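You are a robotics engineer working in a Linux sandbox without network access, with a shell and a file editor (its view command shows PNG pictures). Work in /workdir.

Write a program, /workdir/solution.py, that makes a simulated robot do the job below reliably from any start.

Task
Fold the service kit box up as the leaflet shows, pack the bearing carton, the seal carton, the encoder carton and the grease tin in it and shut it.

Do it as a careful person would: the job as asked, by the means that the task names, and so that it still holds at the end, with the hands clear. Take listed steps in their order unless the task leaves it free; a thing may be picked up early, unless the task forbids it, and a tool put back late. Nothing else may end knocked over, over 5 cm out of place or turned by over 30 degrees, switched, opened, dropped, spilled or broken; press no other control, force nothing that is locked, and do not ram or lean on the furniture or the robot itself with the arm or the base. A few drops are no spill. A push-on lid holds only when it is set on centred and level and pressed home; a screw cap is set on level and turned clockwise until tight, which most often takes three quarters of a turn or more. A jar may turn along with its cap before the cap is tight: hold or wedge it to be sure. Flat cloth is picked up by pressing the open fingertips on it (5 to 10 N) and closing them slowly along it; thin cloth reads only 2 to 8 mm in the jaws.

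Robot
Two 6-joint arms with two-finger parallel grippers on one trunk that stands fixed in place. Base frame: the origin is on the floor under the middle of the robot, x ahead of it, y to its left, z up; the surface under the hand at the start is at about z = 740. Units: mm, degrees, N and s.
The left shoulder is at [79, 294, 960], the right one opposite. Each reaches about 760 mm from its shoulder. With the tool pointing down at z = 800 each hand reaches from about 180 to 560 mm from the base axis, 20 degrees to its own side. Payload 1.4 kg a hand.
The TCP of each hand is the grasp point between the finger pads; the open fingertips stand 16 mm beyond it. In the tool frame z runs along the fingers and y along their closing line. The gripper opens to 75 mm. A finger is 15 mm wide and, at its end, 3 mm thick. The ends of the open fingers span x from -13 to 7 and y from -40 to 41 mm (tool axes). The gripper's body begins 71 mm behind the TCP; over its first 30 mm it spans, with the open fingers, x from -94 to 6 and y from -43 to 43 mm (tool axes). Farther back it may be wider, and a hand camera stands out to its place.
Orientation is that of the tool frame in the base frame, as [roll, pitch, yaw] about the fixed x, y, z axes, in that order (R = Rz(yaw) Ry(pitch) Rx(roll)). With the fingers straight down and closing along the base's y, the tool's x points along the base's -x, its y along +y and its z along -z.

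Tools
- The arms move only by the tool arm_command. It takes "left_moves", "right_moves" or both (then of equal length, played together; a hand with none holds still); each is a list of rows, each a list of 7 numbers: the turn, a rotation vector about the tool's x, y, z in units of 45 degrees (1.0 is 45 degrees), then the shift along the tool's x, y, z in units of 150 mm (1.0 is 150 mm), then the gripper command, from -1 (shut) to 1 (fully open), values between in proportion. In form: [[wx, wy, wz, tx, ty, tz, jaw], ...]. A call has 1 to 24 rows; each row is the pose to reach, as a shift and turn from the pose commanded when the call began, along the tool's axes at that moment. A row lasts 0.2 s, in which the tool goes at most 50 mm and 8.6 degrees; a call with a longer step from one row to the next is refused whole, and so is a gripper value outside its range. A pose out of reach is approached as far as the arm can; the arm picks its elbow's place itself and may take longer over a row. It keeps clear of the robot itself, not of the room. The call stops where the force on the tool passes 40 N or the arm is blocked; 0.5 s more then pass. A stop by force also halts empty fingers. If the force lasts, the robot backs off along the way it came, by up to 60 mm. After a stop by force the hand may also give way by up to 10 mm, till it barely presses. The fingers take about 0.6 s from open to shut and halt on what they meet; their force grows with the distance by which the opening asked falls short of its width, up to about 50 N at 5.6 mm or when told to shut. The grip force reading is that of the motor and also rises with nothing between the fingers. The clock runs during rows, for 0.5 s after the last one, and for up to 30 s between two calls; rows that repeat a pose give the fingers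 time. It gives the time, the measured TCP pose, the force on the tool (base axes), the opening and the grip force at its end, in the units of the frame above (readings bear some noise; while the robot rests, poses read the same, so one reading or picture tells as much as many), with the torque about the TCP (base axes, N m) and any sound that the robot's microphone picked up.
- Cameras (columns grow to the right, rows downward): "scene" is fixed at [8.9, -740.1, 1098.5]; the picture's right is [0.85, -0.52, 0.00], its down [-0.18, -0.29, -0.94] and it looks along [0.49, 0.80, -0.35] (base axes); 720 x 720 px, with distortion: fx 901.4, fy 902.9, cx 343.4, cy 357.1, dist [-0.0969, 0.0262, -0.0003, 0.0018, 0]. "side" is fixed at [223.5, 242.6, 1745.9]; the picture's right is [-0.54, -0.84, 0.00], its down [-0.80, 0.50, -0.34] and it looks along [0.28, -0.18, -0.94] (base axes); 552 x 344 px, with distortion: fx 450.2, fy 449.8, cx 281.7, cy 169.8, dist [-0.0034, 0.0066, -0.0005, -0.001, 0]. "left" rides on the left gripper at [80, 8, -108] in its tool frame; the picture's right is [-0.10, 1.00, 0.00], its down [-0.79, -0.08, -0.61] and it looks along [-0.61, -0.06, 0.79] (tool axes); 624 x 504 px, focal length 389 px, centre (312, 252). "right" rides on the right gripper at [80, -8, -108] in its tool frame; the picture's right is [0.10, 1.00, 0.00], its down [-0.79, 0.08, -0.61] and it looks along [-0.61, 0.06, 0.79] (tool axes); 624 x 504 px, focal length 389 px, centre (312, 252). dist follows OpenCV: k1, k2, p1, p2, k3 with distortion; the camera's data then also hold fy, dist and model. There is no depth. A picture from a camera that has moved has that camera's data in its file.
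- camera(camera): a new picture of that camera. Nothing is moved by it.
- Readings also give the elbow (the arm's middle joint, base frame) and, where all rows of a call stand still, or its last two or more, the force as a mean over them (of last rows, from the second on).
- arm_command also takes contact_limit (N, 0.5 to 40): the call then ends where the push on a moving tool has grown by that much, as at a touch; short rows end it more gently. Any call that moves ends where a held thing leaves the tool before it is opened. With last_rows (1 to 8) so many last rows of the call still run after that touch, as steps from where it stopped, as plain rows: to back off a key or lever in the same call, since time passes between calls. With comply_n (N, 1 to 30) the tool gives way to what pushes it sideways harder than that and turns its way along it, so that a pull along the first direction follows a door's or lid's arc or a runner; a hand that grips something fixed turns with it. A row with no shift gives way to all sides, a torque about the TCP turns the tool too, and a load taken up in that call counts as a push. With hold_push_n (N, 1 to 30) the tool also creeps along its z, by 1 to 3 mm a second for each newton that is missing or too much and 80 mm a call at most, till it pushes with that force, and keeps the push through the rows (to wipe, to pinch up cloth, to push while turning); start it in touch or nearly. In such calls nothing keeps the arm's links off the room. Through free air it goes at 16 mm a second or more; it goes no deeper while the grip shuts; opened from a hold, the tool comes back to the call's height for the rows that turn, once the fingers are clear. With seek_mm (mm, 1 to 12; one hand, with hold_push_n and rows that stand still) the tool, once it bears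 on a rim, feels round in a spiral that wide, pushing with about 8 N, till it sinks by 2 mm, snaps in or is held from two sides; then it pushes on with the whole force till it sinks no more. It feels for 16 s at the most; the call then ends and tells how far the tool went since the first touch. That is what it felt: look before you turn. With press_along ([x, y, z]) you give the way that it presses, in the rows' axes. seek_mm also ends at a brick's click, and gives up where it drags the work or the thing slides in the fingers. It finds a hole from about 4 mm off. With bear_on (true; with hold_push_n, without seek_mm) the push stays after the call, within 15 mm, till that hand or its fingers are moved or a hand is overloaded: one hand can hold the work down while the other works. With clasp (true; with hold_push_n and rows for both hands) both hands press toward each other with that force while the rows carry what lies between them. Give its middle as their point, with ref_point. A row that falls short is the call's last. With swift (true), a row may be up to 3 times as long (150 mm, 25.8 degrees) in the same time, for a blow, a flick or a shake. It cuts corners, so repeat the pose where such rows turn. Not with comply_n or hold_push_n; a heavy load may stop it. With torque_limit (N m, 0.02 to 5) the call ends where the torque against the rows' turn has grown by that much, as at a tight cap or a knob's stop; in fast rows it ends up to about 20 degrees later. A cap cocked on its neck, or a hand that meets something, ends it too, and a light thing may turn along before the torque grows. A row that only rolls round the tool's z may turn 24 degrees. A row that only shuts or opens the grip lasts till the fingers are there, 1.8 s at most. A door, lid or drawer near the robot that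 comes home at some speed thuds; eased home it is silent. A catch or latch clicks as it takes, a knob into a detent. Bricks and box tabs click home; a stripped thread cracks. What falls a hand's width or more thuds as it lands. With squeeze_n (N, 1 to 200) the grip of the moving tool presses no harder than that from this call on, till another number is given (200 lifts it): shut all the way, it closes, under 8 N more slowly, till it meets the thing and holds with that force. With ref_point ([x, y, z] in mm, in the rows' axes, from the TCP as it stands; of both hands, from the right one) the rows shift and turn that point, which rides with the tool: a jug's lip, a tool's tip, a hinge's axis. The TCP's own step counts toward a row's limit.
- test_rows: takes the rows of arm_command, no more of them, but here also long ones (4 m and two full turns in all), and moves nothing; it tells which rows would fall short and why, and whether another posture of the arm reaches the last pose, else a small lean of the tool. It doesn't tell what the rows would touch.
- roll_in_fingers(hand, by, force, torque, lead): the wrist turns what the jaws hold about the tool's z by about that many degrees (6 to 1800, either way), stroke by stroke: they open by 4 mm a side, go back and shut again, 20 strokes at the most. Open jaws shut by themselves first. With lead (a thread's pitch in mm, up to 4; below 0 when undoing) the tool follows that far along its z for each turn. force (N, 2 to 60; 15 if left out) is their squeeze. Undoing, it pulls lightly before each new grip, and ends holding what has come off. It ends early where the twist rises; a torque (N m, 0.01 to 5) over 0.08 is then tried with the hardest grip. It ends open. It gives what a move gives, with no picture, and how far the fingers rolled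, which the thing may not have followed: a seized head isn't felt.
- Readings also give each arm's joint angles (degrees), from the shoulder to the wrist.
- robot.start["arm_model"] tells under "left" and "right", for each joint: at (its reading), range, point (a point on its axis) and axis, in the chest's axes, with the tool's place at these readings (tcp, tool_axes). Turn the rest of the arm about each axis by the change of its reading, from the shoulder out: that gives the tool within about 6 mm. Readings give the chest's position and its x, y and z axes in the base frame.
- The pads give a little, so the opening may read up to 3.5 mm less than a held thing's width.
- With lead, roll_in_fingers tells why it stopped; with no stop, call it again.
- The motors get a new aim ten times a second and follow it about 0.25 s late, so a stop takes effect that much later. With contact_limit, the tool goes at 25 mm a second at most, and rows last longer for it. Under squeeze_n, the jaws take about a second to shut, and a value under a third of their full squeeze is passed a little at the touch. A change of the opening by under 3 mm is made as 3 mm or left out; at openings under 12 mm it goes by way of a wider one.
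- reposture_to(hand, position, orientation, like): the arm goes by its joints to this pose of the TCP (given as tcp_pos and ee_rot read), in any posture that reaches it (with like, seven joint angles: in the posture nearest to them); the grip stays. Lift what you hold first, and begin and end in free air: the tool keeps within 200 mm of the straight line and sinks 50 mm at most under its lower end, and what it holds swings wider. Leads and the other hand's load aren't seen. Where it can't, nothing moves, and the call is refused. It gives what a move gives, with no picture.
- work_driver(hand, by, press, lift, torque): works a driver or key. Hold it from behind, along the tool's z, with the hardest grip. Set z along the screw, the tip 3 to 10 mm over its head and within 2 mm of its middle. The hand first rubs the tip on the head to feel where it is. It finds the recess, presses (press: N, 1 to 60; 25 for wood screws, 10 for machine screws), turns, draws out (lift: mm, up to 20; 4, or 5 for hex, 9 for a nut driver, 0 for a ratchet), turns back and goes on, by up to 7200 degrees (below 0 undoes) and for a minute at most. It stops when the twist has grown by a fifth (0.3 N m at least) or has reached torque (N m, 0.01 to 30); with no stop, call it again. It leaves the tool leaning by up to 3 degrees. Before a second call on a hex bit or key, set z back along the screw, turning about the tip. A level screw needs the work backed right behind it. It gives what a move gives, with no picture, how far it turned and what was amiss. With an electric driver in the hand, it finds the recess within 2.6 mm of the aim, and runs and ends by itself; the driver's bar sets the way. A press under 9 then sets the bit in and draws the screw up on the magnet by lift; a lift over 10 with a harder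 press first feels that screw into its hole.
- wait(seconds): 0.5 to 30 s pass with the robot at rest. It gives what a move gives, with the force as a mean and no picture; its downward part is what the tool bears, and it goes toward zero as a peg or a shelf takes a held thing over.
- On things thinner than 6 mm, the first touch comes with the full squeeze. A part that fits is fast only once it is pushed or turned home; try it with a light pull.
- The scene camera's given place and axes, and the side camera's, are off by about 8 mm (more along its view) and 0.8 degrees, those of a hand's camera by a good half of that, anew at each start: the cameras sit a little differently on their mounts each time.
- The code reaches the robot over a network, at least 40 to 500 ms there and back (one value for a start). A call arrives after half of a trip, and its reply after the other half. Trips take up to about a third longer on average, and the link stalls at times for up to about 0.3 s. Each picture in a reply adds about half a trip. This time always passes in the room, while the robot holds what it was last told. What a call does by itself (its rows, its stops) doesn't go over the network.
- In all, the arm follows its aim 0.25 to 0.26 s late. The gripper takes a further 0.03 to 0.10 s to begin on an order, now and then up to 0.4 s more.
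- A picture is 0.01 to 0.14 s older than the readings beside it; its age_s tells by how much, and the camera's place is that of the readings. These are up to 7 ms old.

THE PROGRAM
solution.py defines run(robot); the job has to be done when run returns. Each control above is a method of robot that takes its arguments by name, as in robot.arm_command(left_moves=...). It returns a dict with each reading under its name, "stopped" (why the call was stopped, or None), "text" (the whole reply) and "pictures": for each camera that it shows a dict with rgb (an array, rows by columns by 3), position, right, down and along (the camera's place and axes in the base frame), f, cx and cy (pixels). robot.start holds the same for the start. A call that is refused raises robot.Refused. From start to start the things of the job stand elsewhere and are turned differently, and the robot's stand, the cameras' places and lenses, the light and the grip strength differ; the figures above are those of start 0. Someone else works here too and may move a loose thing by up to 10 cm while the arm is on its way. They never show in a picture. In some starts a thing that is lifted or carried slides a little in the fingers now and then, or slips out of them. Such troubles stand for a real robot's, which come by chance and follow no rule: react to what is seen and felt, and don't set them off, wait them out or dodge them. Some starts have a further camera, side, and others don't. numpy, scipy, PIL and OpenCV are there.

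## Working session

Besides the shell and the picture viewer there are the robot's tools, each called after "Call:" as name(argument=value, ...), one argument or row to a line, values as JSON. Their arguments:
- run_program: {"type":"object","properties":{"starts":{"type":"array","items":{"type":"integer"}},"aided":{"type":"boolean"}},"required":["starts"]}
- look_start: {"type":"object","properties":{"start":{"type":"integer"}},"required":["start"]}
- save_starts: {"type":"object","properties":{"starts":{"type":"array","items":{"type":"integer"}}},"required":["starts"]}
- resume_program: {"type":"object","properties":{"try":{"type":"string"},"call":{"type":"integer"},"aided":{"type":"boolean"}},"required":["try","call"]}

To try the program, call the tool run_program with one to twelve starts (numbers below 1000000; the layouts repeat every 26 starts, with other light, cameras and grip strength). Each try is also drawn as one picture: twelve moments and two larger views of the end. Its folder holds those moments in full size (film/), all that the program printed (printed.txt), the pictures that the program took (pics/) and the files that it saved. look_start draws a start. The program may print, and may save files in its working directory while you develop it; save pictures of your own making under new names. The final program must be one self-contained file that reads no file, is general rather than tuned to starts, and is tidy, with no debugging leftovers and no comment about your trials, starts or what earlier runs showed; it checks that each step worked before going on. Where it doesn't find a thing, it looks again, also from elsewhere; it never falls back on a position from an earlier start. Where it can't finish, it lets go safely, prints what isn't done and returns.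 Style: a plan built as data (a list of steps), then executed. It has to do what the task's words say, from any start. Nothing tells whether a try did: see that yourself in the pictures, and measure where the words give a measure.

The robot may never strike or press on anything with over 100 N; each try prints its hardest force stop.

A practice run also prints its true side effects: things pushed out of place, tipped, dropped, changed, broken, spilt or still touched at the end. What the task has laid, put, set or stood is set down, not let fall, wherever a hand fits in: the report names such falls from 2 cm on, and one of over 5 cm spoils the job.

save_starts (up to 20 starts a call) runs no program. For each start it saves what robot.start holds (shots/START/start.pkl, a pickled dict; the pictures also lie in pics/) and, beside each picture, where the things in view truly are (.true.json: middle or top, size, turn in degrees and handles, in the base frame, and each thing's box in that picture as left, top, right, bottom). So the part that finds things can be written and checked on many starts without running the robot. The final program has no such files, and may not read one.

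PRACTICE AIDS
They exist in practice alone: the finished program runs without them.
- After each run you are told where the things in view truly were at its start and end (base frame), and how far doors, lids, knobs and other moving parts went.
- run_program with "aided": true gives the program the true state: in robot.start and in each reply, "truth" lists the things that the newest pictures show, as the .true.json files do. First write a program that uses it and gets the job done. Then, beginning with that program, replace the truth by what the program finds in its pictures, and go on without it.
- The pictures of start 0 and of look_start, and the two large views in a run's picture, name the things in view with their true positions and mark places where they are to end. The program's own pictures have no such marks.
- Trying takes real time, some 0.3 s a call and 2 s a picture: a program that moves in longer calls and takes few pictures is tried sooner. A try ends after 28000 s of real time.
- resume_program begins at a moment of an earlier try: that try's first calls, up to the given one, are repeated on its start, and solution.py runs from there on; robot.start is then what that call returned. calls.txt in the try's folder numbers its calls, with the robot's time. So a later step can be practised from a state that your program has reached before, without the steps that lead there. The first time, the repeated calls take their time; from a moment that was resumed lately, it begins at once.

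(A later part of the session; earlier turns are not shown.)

```bash
cd /workdir; ls; ls dev tmp; wc -l dev/*.py; cat dev/p1_math.py dev/p1b_shape.py dev/p2_robot.py
```

```text
dev
pics
runs
shots
solution.py
start0
tmp
dev:
cal1.py
cal2.py
cal3.py
coll.py
core0.py
dbg.py
exp0.py
fake.py
kin0.py
lg.py
mk.sh
mk0.sh
old_shape.py
p1_math.py
p1b_shape.py
p2_robot.py
p3_box.py
p4_see.py
p5_belief.py
p6_plan.py
p7_job.py
p7b_twist.py
p7c_hem.py
p7d_lid.py
sheet.py
tr.sh
util.py
vis.py
x1.py
x2.py
x3.py

tmp:
022_start17.pkl
022_start43.pkl
a.png
all0.png
all1.png
belief_17.pkl
belief_43.pkl
body.txt
c2.py
c3.py
c4.py
ck_102.pkl
ck_116.pkl
ck_118.pkl
ck_152.pkl
ck_159.pkl
ck_166.pkl
ck_174.pkl
ck_194.pkl
ck_206.pkl
ck_233.pkl
ck_242.pkl
ck_25.pkl
ck_259.pkl
ck_334.pkl
ck_358.pkl
ck_365.pkl
ck_366.pkl
ck_368.pkl
ck_372.pkl
ck_379.pkl
ck_38.pkl
ck_382.pkl
ck_385.pkl
ck_62.pkl
ck_75.pkl
ck_76.pkl
ck_77.pkl
ck_89.pkl
d.py
e.py
lay.png
lay.py
leaf19.png
leaf21.png
log.pkl
rect.png
s.png
snap_1.pkl
snap_10.pkl
snap_101.pkl
snap_107.pkl
snap_109.pkl
snap_115.pkl
snap_117.pkl
snap_119.pkl
snap_122.pkl
snap_124.pkl
snap_127.pkl
snap_129.pkl
snap_132.pkl
snap_134.pkl
snap_139.pkl
snap_142.pkl
snap_144.pkl
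snap_149.pkl
snap_15.pkl
snap_151.pkl
snap_153.pkl
snap_154.pkl
snap_159.pkl
snap_163.pkl
snap_165.pkl
snap_167.pkl
snap_171.pkl
snap_173.pkl
snap_175.pkl
snap_187.pkl
snap_194.pkl
snap_196.pkl
snap_20.pkl
snap_204.pkl
snap_205.pkl
snap_206.pkl
snap_207.pkl
snap_208.pkl
snap_215.pkl
snap_216.pkl
snap_217.pkl
snap_218.pkl
snap_220.pkl
snap_224.pkl
snap_226.pkl
snap_230.pkl
snap_232.pkl
snap_233.pkl
snap_240.pkl
snap_242.pkl
snap_249.pkl
snap_257.pkl
snap_259.pkl
snap_261.pkl
snap_265.pkl
snap_268.pkl
snap_269.pkl
snap_271.pkl
snap_273.pkl
snap_276.pkl
snap_277.pkl
snap_279.pkl
snap_28.pkl
snap_281.pkl
snap_284.pkl
snap_285.pkl
snap_287.pkl
snap_290.pkl
snap_292.pkl
snap_293.pkl
snap_295.pkl
snap_299.pkl
snap_300.pkl
snap_302.pkl
snap_303.pkl
snap_308.pkl
snap_309.pkl
snap_312.pkl
snap_314.pkl
snap_317.pkl
snap_319.pkl
snap_321.pkl
snap_322.pkl
snap_323.pkl
snap_324.pkl
snap_326.pkl
snap_330.pkl
snap_332.pkl
snap_333.pkl
snap_339.pkl
snap_341.pkl
snap_342.pkl
snap_344.pkl
snap_348.pkl
snap_350.pkl
snap_351.pkl
snap_353.pkl
snap_354.pkl
snap_355.pkl
snap_357.pkl
snap_360.pkl
snap_364.pkl
snap_366.pkl
snap_367.pkl
snap_370.pkl
snap_372.pkl
snap_374.pkl
snap_377.pkl
snap_379.pkl
snap_38.pkl
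snap_380.pkl
snap_381.pkl
snap_382.pkl
snap_385.pkl
snap_42.pkl
snap_47.pkl
snap_5.pkl
snap_52.pkl
snap_57.pkl
snap_65.pkl
snap_67.pkl
snap_75.pkl
snap_76.pkl
snap_80.pkl
snap_88.pkl
snap_93.pkl
trace.txt
    15 dev/cal1.py
    38 dev/cal2.py
    11 dev/cal3.py
    20 dev/coll.py
    66 dev/core0.py
    33 dev/dbg.py
    55 dev/exp0.py
    25 dev/fake.py
    21 dev/kin0.py
     6 dev/lg.py
    36 dev/old_shape.py
   127 dev/p1_math.py
    43 dev/p1b_shape.py
   180 dev/p2_robot.py
    87 dev/p3_box.py
   153 dev/p4_see.py
   136 dev/p5_belief.py
   125 dev/p6_plan.py
   333 dev/p7_job.py
    51 dev/p7b_twist.py
   115 dev/p7c_hem.py
    39 dev/p7d_lid.py
    16 dev/sheet.py
    26 dev/util.py
    20 dev/vis.py
    46 dev/x1.py
   124 dev/x2.py
    30 dev/x3.py
  1977 total
import math
import re
from dataclasses import dataclass, field, fields, replace
from itertools import product

import cv2
import numpy as np
from scipy.spatial.transform import Rotation

EX, EY, EZ = np.eye(3)
HANDS = ("left", "right")


# ---------------------------------------------------------------- geometry

def vec(*values):
    return np.array(values, float)


def unit(v):
    return np.asarray(v, float) / np.linalg.norm(v)


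def sind(a):
    return np.sin(np.radians(a))


def cosd(a):
    return np.cos(np.radians(a))


def rot(axis, degrees):
    """Rotation matrix about a unit axis; an array of angles gives a stack."""
    x, y, z = axis
    k = np.array([[0, -z, y], [z, 0, -x], [-y, x, 0.0]])
    a = np.radians(degrees)[..., None, None]
    return np.eye(3) + np.sin(a) * k + (1 - np.cos(a)) * (k @ k)


def turn_of(matrix):
    return np.degrees(Rotation.from_matrix(matrix).as_rotvec())


def turned_by(turn):
    return Rotation.from_rotvec(np.radians(turn)).as_matrix()


def wrap(degrees):
    return (degrees + 180.0) % 360.0 - 180.0


def heading(v):
    return math.degrees(math.atan2(v[1], v[0]))


def apply(matrices, vectors):
    return np.einsum("...ij,...j->...i", matrices, vectors)


def tool_axes(facing, lean=0.0, roll=0.0):
    """Fingers down with the camera side toward the heading `facing`. The hand's body
    then leans toward the camera side by `lean`, and to the left of it by `roll`."""
    return rot(EZ, facing) @ rot(EX, -roll) @ rot(EY, lean) @ np.diag([1.0, -1.0, -1.0])


# -------------------------------------------------------------- kinematics

ARM_BASE = {"left": vec(60, 300, 960), "right": vec(60, -300, 960)}
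SHOULDER_OFFSET, UPPER_ARM, WRIST_LINK = 20.0, 264.0, 74.0
FOREARM = vec(245, 0, 60)
WRIST_IN_TOOL = vec(-44, 0, -166.3)
TOOL_AT_REST = np.diag([-1.0, 1.0, -1.0])
JOINT_LOW = vec(-145, -88, 24, -88, -88, -118)
JOINT_HIGH = vec(145, 118, 175, 88, 88, 118)
JOINT_STIFFNESS = vec(80, 80, 80, 20, 10, 10)  # N m / rad


def chain(hand, q):
    """Places and axes of the six joints, and the pose of the TCP."""
    q = np.asarray(q, float)
    r1 = rot(EZ, q[..., 0])
    r2 = r1 @ rot(EY, q[..., 1])
    r3 = r2 @ rot(EY, q[..., 2] - 90)
    r4 = r3 @ rot(EY, q[..., 3] - 90)
    r5 = r4 @ rot(EX, -q[..., 4])
    axes = r5 @ rot(EZ, -q[..., 5]) @ TOOL_AT_REST
    shoulder = ARM_BASE[hand] + SHOULDER_OFFSET * r1[..., 0]
    elbow = shoulder + UPPER_ARM * r2[..., 2]
    knuckle = elbow + r3 @ FOREARM
    wrist = knuckle - WRIST_LINK * r4[..., 2]
    places = np.stack([ARM_BASE[hand] + 0 * wrist, shoulder, elbow, knuckle, wrist, wrist], -2)
    pitch = r1[..., 1]
    spins = np.stack([r1[..., 2], pitch, pitch, pitch, -r4[..., 0], -r5[..., 2]], -2)
    return places, spins, wrist - axes @ WRIST_IN_TOOL, axes


def forward(hand, q):
    return chain(hand, q)[2:]


def inverse(hand, tcp, axes):
    """Joint angles for a pose. Beyond reach the elbow angle runs on below its range."""
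    w = tcp + axes @ WRIST_IN_TOOL - ARM_BASE[hand]
    q1 = np.degrees(np.arctan2(w[..., 1], w[..., 0]))
    m = rot(EZ, -q1) @ axes @ TOOL_AT_REST
    q5 = np.degrees(np.arcsin(np.clip(m[..., 1, 2], -1, 1)))
    pitch = np.degrees(np.arctan2(m[..., 0, 2], m[..., 2, 2]))
    q6 = np.degrees(np.arctan2(-m[..., 1, 0], m[..., 1, 1]))
    out = np.hypot(w[..., 0], w[..., 1]) - SHOULDER_OFFSET + WRIST_LINK * sind(pitch)
    up = w[..., 2] + WRIST_LINK * cosd(pitch)
    fore, span = np.linalg.norm(FOREARM), np.hypot(out, up)
    cos_bend = (span ** 2 - UPPER_ARM ** 2 - fore ** 2) / (2 * UPPER_ARM * fore)
    bend = np.degrees(np.arccos(np.clip(cos_bend, -1, 1)))
    q2 = np.degrees(np.arctan2(out, up) - np.arctan2(fore * sind(bend), UPPER_ARM + fore * cosd(bend)))
    q3 = bend + heading(FOREARM[::2])
    q4 = wrap(pitch + 180 - q2 - q3)
    return np.stack([q1, q2, q3 - np.maximum(span - UPPER_ARM - fore, 0) / 3, q4, q5, q6], -1)


def joint_room(q):
    """Degrees left to the nearest end of a joint's range."""
    return np.minimum(q - JOINT_LOW, JOINT_HIGH - q).min(-1)


def joint_torques(hand, q, point, force, moment):
    places, spins = chain(hand, q)[:2]
    return apply(np.cross(spins, point[..., None, :] - places), force) / 1000 + apply(spins, moment)


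# ------------------------------------------------------ the robot's shape
# The arm is a string of balls. Finger and hand balls are given as x, (y,) z, radius in the tool frame.

TIP_BALLS = np.array([(1, 13, 2), (3, 3, 3), (-12, 4, 3), (2, -8, 4), (-22, -6, 4)], float)
FINGER_BALLS = np.array([(1, -19, 5), (-1, -31, 7), (-4, -46, 10), (-36, -18, 5), (-52, -30, 6),
                         (-70, -42, 7), (-87, -48, 8), (-22, -30, 7), (-30, -46, 10), (-55, -48, 9)], float)
HAND_BALLS = np.array([(x, y, -78, 14) for x in (-80, -56, -32, -8) for y in (-30, 0, 30)]
                      + [(-44, 0, z, 32) for z in (-112, -140, -168)]
                      + [(15, 0, -128, 10), (48, 0, -128, 10), (84, 0, -124, 22)], float)
JAW_BALLS = np.array([(x, s, z, r) for group in (TIP_BALLS, FINGER_BALLS) for x, z, r in group for s in (-1, 1)])
RADII = np.r_[JAW_BALLS[:, 3], HAND_BALLS[:, 3], [36] * 3, [30] * 2, [38], [31] * 6, [40] * 2, [35] * 6]
TIPS, FINGERS, HAND, UPPER = np.s_[:10], np.s_[10:30], np.s_[:51], np.s_[-8:]
BEYOND_TIPS, BEYOND_FINGERS, BELOW_ELBOW = np.s_[10:], np.s_[30:], np.s_[:54]
OUTERMOST = np.r_[2, 3, 14, 15, 22, 23, 30, 32, 33, 35, 36, 38, 39, 41:59]


def balls(hand, q, jaw):
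    places, spins, tcp, axes = chain(hand, q)
    shoulder, elbow, knuckle, wrist = (places[..., k, :] for k in (1, 2, 3, 4))
    out = -spins[..., 4, :]
    crank = elbow + rot(EZ, q[..., 0]) @ rot(EY, q[..., 1] + q[..., 2] - 90) @ vec(60, 0, 60)
    tool = np.broadcast_to(np.vstack([JAW_BALLS, HAND_BALLS])[:, :3], q.shape[:-1] + (48, 3)).copy()
    tool[..., :30, 1] *= np.asarray(jaw)[..., None] / 2 + JAW_BALLS[:, 3]
    arm = [wrist + d * out for d in (10, 42, 72)] + [wrist + 60 * out + s * (knuckle - wrist - 60 * out) for s in (0.35, 0.7)]
    arm += [knuckle + s * (crank - knuckle) for s in np.arange(7) / 7] + [crank]
    arm += [elbow + s * (shoulder - elbow) for s in np.arange(7) / 6]
    return np.concatenate([tool @ np.swapaxes(axes, -1, -2) + tcp[..., None, :], np.stack(arm, -2)], -2)


def ball_gaps(a, b, part_a=np.s_[:], part_b=np.s_[:]):
    """The narrowest gap between two strings of balls."""
    a, b = a[..., part_a, :].astype(np.float32), b[..., part_b, :].astype(np.float32)
    squares = (a * a).sum(-1)[..., None] + (b * b).sum(-1)[..., None, :] - 2 * a @ np.swapaxes(b, -1, -2)
    return (np.sqrt(np.maximum(squares, 0)) - (RADII[part_a, None] + RADII[part_b]).astype(np.float32)).min((-1, -2))


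def trunk_gap(points):
    """The gap to the space that the robot keeps free round its stand."""
    front = np.where(np.arange(len(RADII)) < len(JAW_BALLS), 176, 160)[BELOW_ELBOW]
    ahead, above = points[..., BELOW_ELBOW, 0] - front, points[..., BELOW_ELBOW, 2] - 920
    return (np.hypot(np.maximum(ahead, 0), np.maximum(above, 0)) - RADII[BELOW_ELBOW]).min(-1)


# ------------------------------------------------------------------ motion

OPEN, TIP = 75.0, 16.0
WORK_MIDDLE = vec(400, 0, 750)


def true_pose(hand, q, error):
    """The TCP's pose, given the errors of the six readings and of the arm's mount."""
    tcp, axes = forward(hand, q + error[:6])
    tilt = turned_by(error[9:12])
    return (tcp - WORK_MIDDLE) @ tilt.T + WORK_MIDDLE + error[6:9], tilt @ axes


class Trouble(Exception):
    """A step did not go as planned."""


@dataclass
class Goal:
    """A point of the tool, where it is to be, and the force it is to exert there."""
    point: np.ndarray
    axes: np.ndarray
    jaw: float
    offset: np.ndarray = field(default_factory=lambda: vec(0, 0, TIP))
    force: np.ndarray = field(default_factory=lambda: np.zeros(3))
    moment: np.ndarray = field(default_factory=lambda: np.zeros(3))

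    @property
    def tcp(self):
        return self.point - apply(self.axes, self.offset)

    @classmethod
    def stack(cls, goals):
        return cls(*(np.array([getattr(g, f.name) for g in goals], float) for f in fields(cls)))

    def slack(self, **changes):
        return replace(self, force=0 * self.force, moment=0 * self.moment, **changes)

    def shifted(self, by, **changes):
        return replace(self, point=self.point + by, **changes)

    def toward(self, other, share):
        mix = lambda a, b: a + (b - a) * share
        offset = mix(self.offset, other.offset)
        axes = self.axes @ turned_by(turn_of(self.axes.T @ other.axes) * share)
        return Goal(mix(self.point, other.point), axes, mix(self.jaw, other.jaw), offset,
                    mix(self.force, other.force), mix(self.moment, other.moment))


class Arm:
    """One arm: what it was last told, what it reads, and how far the readings are off."""

    def __init__(self, name, reply):
        self.name = name
        self.error = np.zeros(12)
        self.read(reply)
        self.commanded = (self.read_tcp, self.read_axes)
        self.jaw = min(self.width, OPEN)
        self.settle()

    def read(self, reply):
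        get = lambda key: np.array(reply[f"{self.name}_{key}"], float)
        self.read_tcp = get("tcp_pos")
        self.read_axes = Rotation.from_euler("xyz", get("ee_rot"), degrees=True).as_matrix()
        self.q = inverse(self.name, self.read_tcp, self.read_axes)
        self.width, self.grip = float(get("grip_width")), float(get("finger_force"))
        self.load = get("ft_force")

    def pose(self):
        return true_pose(self.name, self.q, self.error)

    def at(self, offset=(0, 0, TIP)):
        tcp, axes = self.pose()
        return tcp + axes @ np.asarray(offset, float)

    def settle(self):
        """Take the commanded pose as the start of the next path."""
        tcp, axes = true_pose(self.name, inverse(self.name, *self.commanded), self.error)
        self.goal = Goal(tcp + TIP * axes[:, 2], axes, self.jaw)

    def joints_for(self, goal):
        back = turned_by(-self.error[9:])
        tcp, point = ((p - WORK_MIDDLE - self.error[6:9]) @ back.T + WORK_MIDDLE for p in (goal.tcp, goal.point))
        q = inverse(self.name, tcp, back @ goal.axes)
        torques = joint_torques(self.name, q, point, goal.force, goal.moment)
        return q - self.error[:6] + np.degrees(torques / JOINT_STIFFNESS)

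    def exerted(self, offset=(0, 0, TIP)):
        """Force at a point of the tool that best explains how the arm trails its command."""
        torques = np.radians(inverse(self.name, *self.commanded) - self.q) * JOINT_STIFFNESS
        places, spins, tcp, axes = chain(self.name, self.q)
        levers = np.cross(spins, tcp + axes @ np.asarray(offset, float) - places) / 1000
        trust = vec(1, 1, 1, 4, 4, 4)
        return np.linalg.lstsq(levers * trust[:, None], torques * trust, rcond=None)[0]


class Body:
    """Both arms and the cameras."""

    def __init__(self, robot):
        self.robot = robot
        self.reply = robot.start
        self.arms = {h: Arm(h, robot.start) for h in HANDS}
        self.sounds = []

    def picture(self, camera):
        return self.robot.camera(camera=camera)["pictures"][camera]

    def paced(self, stops, step, turn):
        """Rows through the stops, given as (joint angles, jaw) per hand, none of them too long."""
        rows = {h: [(inverse(h, *self.arms[h].commanded), self.arms[h].jaw)] for h in stops}
        for k in range(max(map(len, stops.values()))):
            legs = {h: (rows[h][-1], s[min(k, len(s) - 1)]) for h, s in stops.items()}
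            count = 1
            for h, ((a, _), (b, _)) in legs.items():
                tcp, axes = forward(h, np.clip(np.linspace(a, b, 21), JOINT_LOW, JOINT_HIGH))
                turns = turn_of(axes[:-1].transpose(0, 2, 1) @ axes[1:])
                count = max(count, math.ceil(20 * np.linalg.norm(np.diff(tcp, axis=0), axis=1).max() / step),
                            math.ceil(20 * np.linalg.norm(turns, axis=1).max() / turn))
            for h, ((a, jaw_a), (b, jaw_b)) in legs.items():
                rows[h] += zip(np.linspace(a, b, count + 1)[1:], np.linspace(jaw_a, jaw_b, count + 1)[1:])
        return {h: r[1:] for h, r in rows.items()}

    def play(self, stops, step=45.0, turn=8.0, carrying=False, **options):
        """Run the hands through their stops together. True if they got to the end."""
        while all(stops.values()):
            rows, moves, last = self.paced(stops, step, turn), {}, {}
            for h, r in rows.items():
                tcp0, axes0 = self.arms[h].commanded
                moves[f"{h}_moves"] = []
                for q, jaw in r[:24]:
                    tcp, axes = forward(h, np.clip(q, JOINT_LOW, JOINT_HIGH))
                    row = [*turn_of(axes0.T @ axes) / 45, *axes0.T @ (tcp - tcp0) / 150,
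                           np.clip(2 * jaw / OPEN - 1, -1, 1)]
                    moves[f"{h}_moves"].append([float(x) for x in row])
                    last[h] = (tcp, axes), jaw
            self.reply = reply = self.robot.arm_command(**moves, **options)
            self.sounds += [line for line in reply["text"].split("\n") if "sound" in line]
            short = [h for h in rows if f"{h} hand out of reach" in reply["text"]]
            for h, arm in self.arms.items():
                arm.read(reply)
                if h in rows:
                    arm.commanded, arm.jaw = last[h]
                    if reply["stopped"] or h in short:
                        arm.commanded = (arm.read_tcp, arm.read_axes)
            slipped = re.search(r"row (\d+).*held thing left", reply["stopped"] or "")
            if short or reply["stopped"] and (carrying or not slipped):
                for h in rows:
                    self.arms[h].settle()
                return False
            done = min(int(slipped[1]), len(r) - 1) if slipped else 24
            stops = {h: r[done:] for h, r in rows.items()}
        return True

    def follow(self, paths, step=30.0, turn=6.0, hold=0, **options):
        """Move the hands through their goals together, on straight lines."""
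        stops = {h: [] for h in paths}
        for k in range(max(map(len, paths.values()))):
            legs = {h: (self.arms[h].goal, p[min(k, len(p) - 1)]) for h, p in paths.items()}
            count = 1
            for h, (a, b) in legs.items():
                (p0, r0), (p1, r1) = (forward(h, self.arms[h].joints_for(g)) for g in (a, b))
                count = max(count, math.ceil(np.linalg.norm(p1 - p0) / step),
                            math.ceil(np.linalg.norm(turn_of(r0.T @ r1)) / turn))
            for h, (a, b) in legs.items():
                goals = [a.toward(b, (i + 1) / count) for i in range(count)]
                stops[h] += [(self.arms[h].joints_for(g), g.jaw) for g in goals]
                self.arms[h].goal = b
        return self.play({h: s + s[-1:] * hold for h, s in stops.items()}, 48.0, 8.4, **options)

    def move(self, hand, *goals, **options):
        return self.follow({hand: goals}, **options)

    def swing(self, targets):
        """Move the hands to goals through free air, joint by joint."""
        for h, goal in targets.items():
            self.arms[h].goal = goal
        return self.play({h: [(self.arms[h].joints_for(g), g.jaw)] for h, g in targets.items()})
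```

```bash
cd /workdir; cat dev/p3_box.py dev/p6_plan.py
```

```text
# ---------------------------------------------------------- the box's shape
# Box frame: origin in the middle of the floor, u across, v toward the lid.

TABLE, CARD = 740.0, 3.0
HALF_U, HALF_V, WALL = 91.5, 81.6, 53.0
EAR_V, ROLL_V, LID_V, FLAP_V, WING_U = 78.2, 141.5, 134.6, 287.4, 87.0


@dataclass
class Panel:
    parent: str
    pivot: np.ndarray
    axis: np.ndarray
    outline: np.ndarray


def make_panels():
    def panel(parent, pivot, axis, outline):
        points = np.array([(*p, 0) for p in outline], float)
        if np.cross(points, np.roll(points, -1, 0))[:, 2].sum() < 0:
            points = points[::-1]
        return Panel(parent, vec(*pivot, 0), np.asarray(axis, float), points)

    def both_halves(half):
        return half + [(-u, v) for u, v in reversed(half)]

    panels = {
        "floor": panel("", (0, 0), EX, both_halves([(HALF_U, -HALF_V), (HALF_U, HALF_V)])),
        "front": panel("floor", (0, -HALF_V), -EX, both_halves([(HALF_U, -HALF_V), (HALF_U, -LID_V)])),
        "top": panel("front", (0, -LID_V), -EX, both_halves([(89, -LID_V), (89, -ROLL_V)])),
        "inner": panel("top", (0, -ROLL_V), -EX, both_halves(
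            [(89, -ROLL_V), (86.5, -192.2), (68, -192.2), (66, -195), (36, -195), (34, -192.2)])),
        "back": panel("floor", (0, HALF_V), EX, both_halves([(HALF_U, HALF_V), (HALF_U, LID_V)])),
        "lid": panel("back", (0, LID_V), EX, both_halves([(WING_U, LID_V), (WING_U, FLAP_V)])),
        "flap": panel("lid", (0, FLAP_V), EX, both_halves([(82, FLAP_V), (70, 331.8)])),
    }
    ear = [(94, EAR_V), (142.6, EAR_V), (142.6, 118.7), (132.6, 139), (94, 139)]
    wing = [(WING_U, 140.5), (102.5, 148), (119, 167.2), (130.8, 192), (130.8, 264.5), (WING_U, 282)]
    for s, mark in ((1, "+"), (-1, "-")):
        side = [(HALF_U, -EAR_V), (HALF_U + WALL, -EAR_V), (HALF_U + WALL, EAR_V), (HALF_U, EAR_V)]
        panels["side" + mark] = panel("floor", (s * HALF_U, 0), -s * EY, [(s * u, v) for u, v in side])
        panels["wing" + mark] = panel("lid", (s * WING_U, 0), -s * EY, [(s * u, v) for u, v in wing])
        for t, end in ((-1, "front"), (1, "back")):
            panels[f"{end} ear{mark}"] = panel("side" + mark, (0, t * EAR_V), t * EX, [(s * u, t * v) for u, v in ear])
    return panels


PANELS = make_panels()


@dataclass
class Box:
    """Where the box lies and how far each crease is folded."""
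    centre: np.ndarray
    yaw: float
    angles: dict = field(default_factory=lambda: dict.fromkeys(PANELS, 0.0))

    @property
    def axes(self):
        return rot(EZ, self.yaw)

    def at(self, u, v, height=0.0):
        """A place given from the floor's upper face."""
        return vec(*self.centre, TABLE + CARD) + self.axes @ vec(u, v, height)

    def folded(self, angles):
        return replace(self, angles={**self.angles, **angles})

    def frames(self):
        out = {"": (self.axes, vec(*self.centre, TABLE + CARD / 2))}
        for name, p in PANELS.items():
            (r, t), own = out[p.parent], rot(p.axis, self.angles[name])
            out[name] = r @ own, t + r @ (p.pivot - own @ p.pivot)
        return out

    def on(self, name, u, v, height=0.0):
        """Where a point of the flat blank has gone with its panel."""
        r, t = self.frames()[name]
        return r @ vec(u, v, height) + t

    def slabs(self):
        """Both faces of each panel, as corner lists."""
        frames = self.frames()
        return {n: np.array([(p.outline + k * CARD / 2 * EZ) @ frames[n][0].T + frames[n][1] for k in (1, -1)])
                for n, p in PANELS.items()}


# ---------------------------------------------------------------- planning

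@dataclass
class Block:
    """Something in the room that the arms keep clear of."""
    centre: np.ndarray
    axes: np.ndarray
    half: np.ndarray

    def gaps(self, points):
        beyond = np.maximum(np.abs((points - self.centre) @ self.axes) - self.half, 0)
        return np.sqrt((beyond * beyond).sum(-1))


def panel_blocks(box, without=()):
    blocks = []
    for name, (r, t) in list(box.frames().items())[1:]:
        low, high = PANELS[name].outline.min(0), PANELS[name].outline.max(0)
        if name not in without:
            blocks.append(Block(r @ (low + high) / 2 + t, r, (high - low + CARD * EZ) / 2))
    return blocks


@dataclass
class Way:
    """One way for a hand to do its part: the poses it passes, and how unwelcome the way is."""
    hand: str
    goals: list
    cost: float = 0.0
    detail: object = None
    balls: np.ndarray = None


def unease(gap, scale=8.0):
    """Small where there is room to spare, and prohibitive where there is none."""
    return np.exp(-np.maximum(gap, 0) / scale) * 3 + (gap < 0) * (10 - gap)


PROHIBITIVE, MOST_GIVE = 10.0, 115.0
REST = {"left": vec(5, 8, 88, 80, 0, 0), "right": vec(-5, 8, 88, 80, 0, 0)}


def other(hand):
    return HANDS[1 - HANDS.index(hand)]


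def self_unease(told):
    return unease(trunk_gap(told) - 6) + unease(ball_gaps(told, told, HAND, UPPER) - 10)


def room_unease(points, blocks, part=BEYOND_TIPS):
    points, radii = points[..., part, :], RADII[part]
    gaps = points[..., 2] - TABLE
    for block in blocks:
        gaps = np.minimum(gaps, block.gaps(points))
    return unease((gaps - radii).min(-1) - 2, 5.0)


def rank(body, ways, blocks, most=400):
    """The ways that are in reach and clear of everything, the best first."""
    ranked = []
    for hand in HANDS:
        own = [w for w in ways if w.hand == hand]
        if not own:
            continue
        goals = Goal.stack([Goal.stack(w.goals) for w in own])
        told, true = body.arms[hand].joints_for(goals), inverse(hand, goals.tcp, goals.axes)
        slack = body.arms[hand].joints_for(goals.slack())
        room = np.minimum(joint_room(told), joint_room(slack)).min(1)
        give = np.linalg.norm(forward(hand, told)[0] - forward(hand, slack)[0], axis=-1).max(1)
        cost = np.array([w.cost for w in own]) + unease(room - 1, 5.0) + unease(MOST_GIVE - give, 10.0)
        keep = np.array([k for k in np.argsort(cost)[:3 * most] if room[k] > 1], int)
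        if len(keep):
            points = [balls(hand, q[keep], goals.jaw[keep]) for q in (told, true)]
            cost = cost[keep] + self_unease(points[0]).max(1) + room_unease(points[1], blocks).max(1)
            ranked += [replace(own[k], cost=c, balls=np.concatenate([p, q]))
                       for k, c, p, q in zip(keep, cost, *points) if c < PROHIBITIVE]
    return sorted(ranked, key=lambda w: w.cost)[:most]


def best_pair(workers, helpers, extra=lambda worker, helper: 0.0):
    """The two ways, one for each hand, that go together best."""
    best, lowest = None, np.inf
    for worker in workers:
        costs = np.array([worker.cost + w.cost + extra(worker, w) if w.hand != worker.hand else np.inf for w in helpers])
        able = np.nonzero(costs < min(lowest, PROHIBITIVE))[0]
        if len(able):
            theirs = np.array([helpers[k].balls for k in able])
            gaps = np.min([ball_gaps(own, theirs, OUTERMOST, OUTERMOST) for own in worker.balls], (0, 2))
            costs = costs[able] + unease(gaps - 10, 12.0)
            if costs.min() < min(lowest, PROHIBITIVE):
                best, lowest = (worker, helpers[able[costs.argmin()]]), costs.min()
    if best is None:
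        raise Trouble("the two hands do not both get there")
    return best


def route(body, hand, end, jaw, blocks):
    """Joint angles to pass on a clear way to `end`, or None."""
    arm, idle = body.arms[hand], body.arms[other(hand)]
    start, chance = inverse(hand, *arm.commanded), np.random.default_rng(0)
    still = balls(idle.name, np.array([idle.q, inverse(idle.name, *idle.commanded)]), vec(idle.jaw, idle.jaw))

    def trouble(q):
        told, true = balls(hand, q, max(jaw, arm.jaw)), balls(hand, q + arm.error[:6], max(jaw, arm.jaw)) + arm.error[6:9]
        crowding = unease(ball_gaps(told[..., None, :, :], still).min(-1) - 8)
        return self_unease(told) + crowding + room_unease(true, blocks, np.s_[:])

    allowed = max(2.0, *trouble(np.array([start, end])) + 0.5)
    raised = lambda q, by: q + by * vec(0, -1, 0.1, 0.9, 0, 0)
    tries = [[(start, end)], [(raised(start, a), raised(end, b)) for a, b in product((6, 12, 20, 30), repeat=2)]]
    for spread in (12, 25, 40):
        tries.append([tuple(raised(q, 18) + chance.normal(0, spread, 6) * (0.7, 0.5, 0.6, 0.8, 0.7, 1) for q in (start, end))
                      for _ in range(40)])
    for vias in tries:
        corners = np.clip([(start, *via, end) for via in vias], JOINT_LOW + 1, JOINT_HIGH - 1)
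        legs = np.linspace(corners[:, :-1], corners[:, 1:], 14, axis=2)
        worst = trouble(legs).max((1, 2))
        length = np.abs(np.diff(corners, axis=1)).max(2).sum(1)
        k = np.argmin(np.where(worst <= allowed, worst + length / 60, np.inf))
        if worst[k] <= allowed:
            return [q for q, before in zip(corners[k, 1:], corners[k]) if np.abs(q - before).max() > 0.1] or [end]
    return None
```

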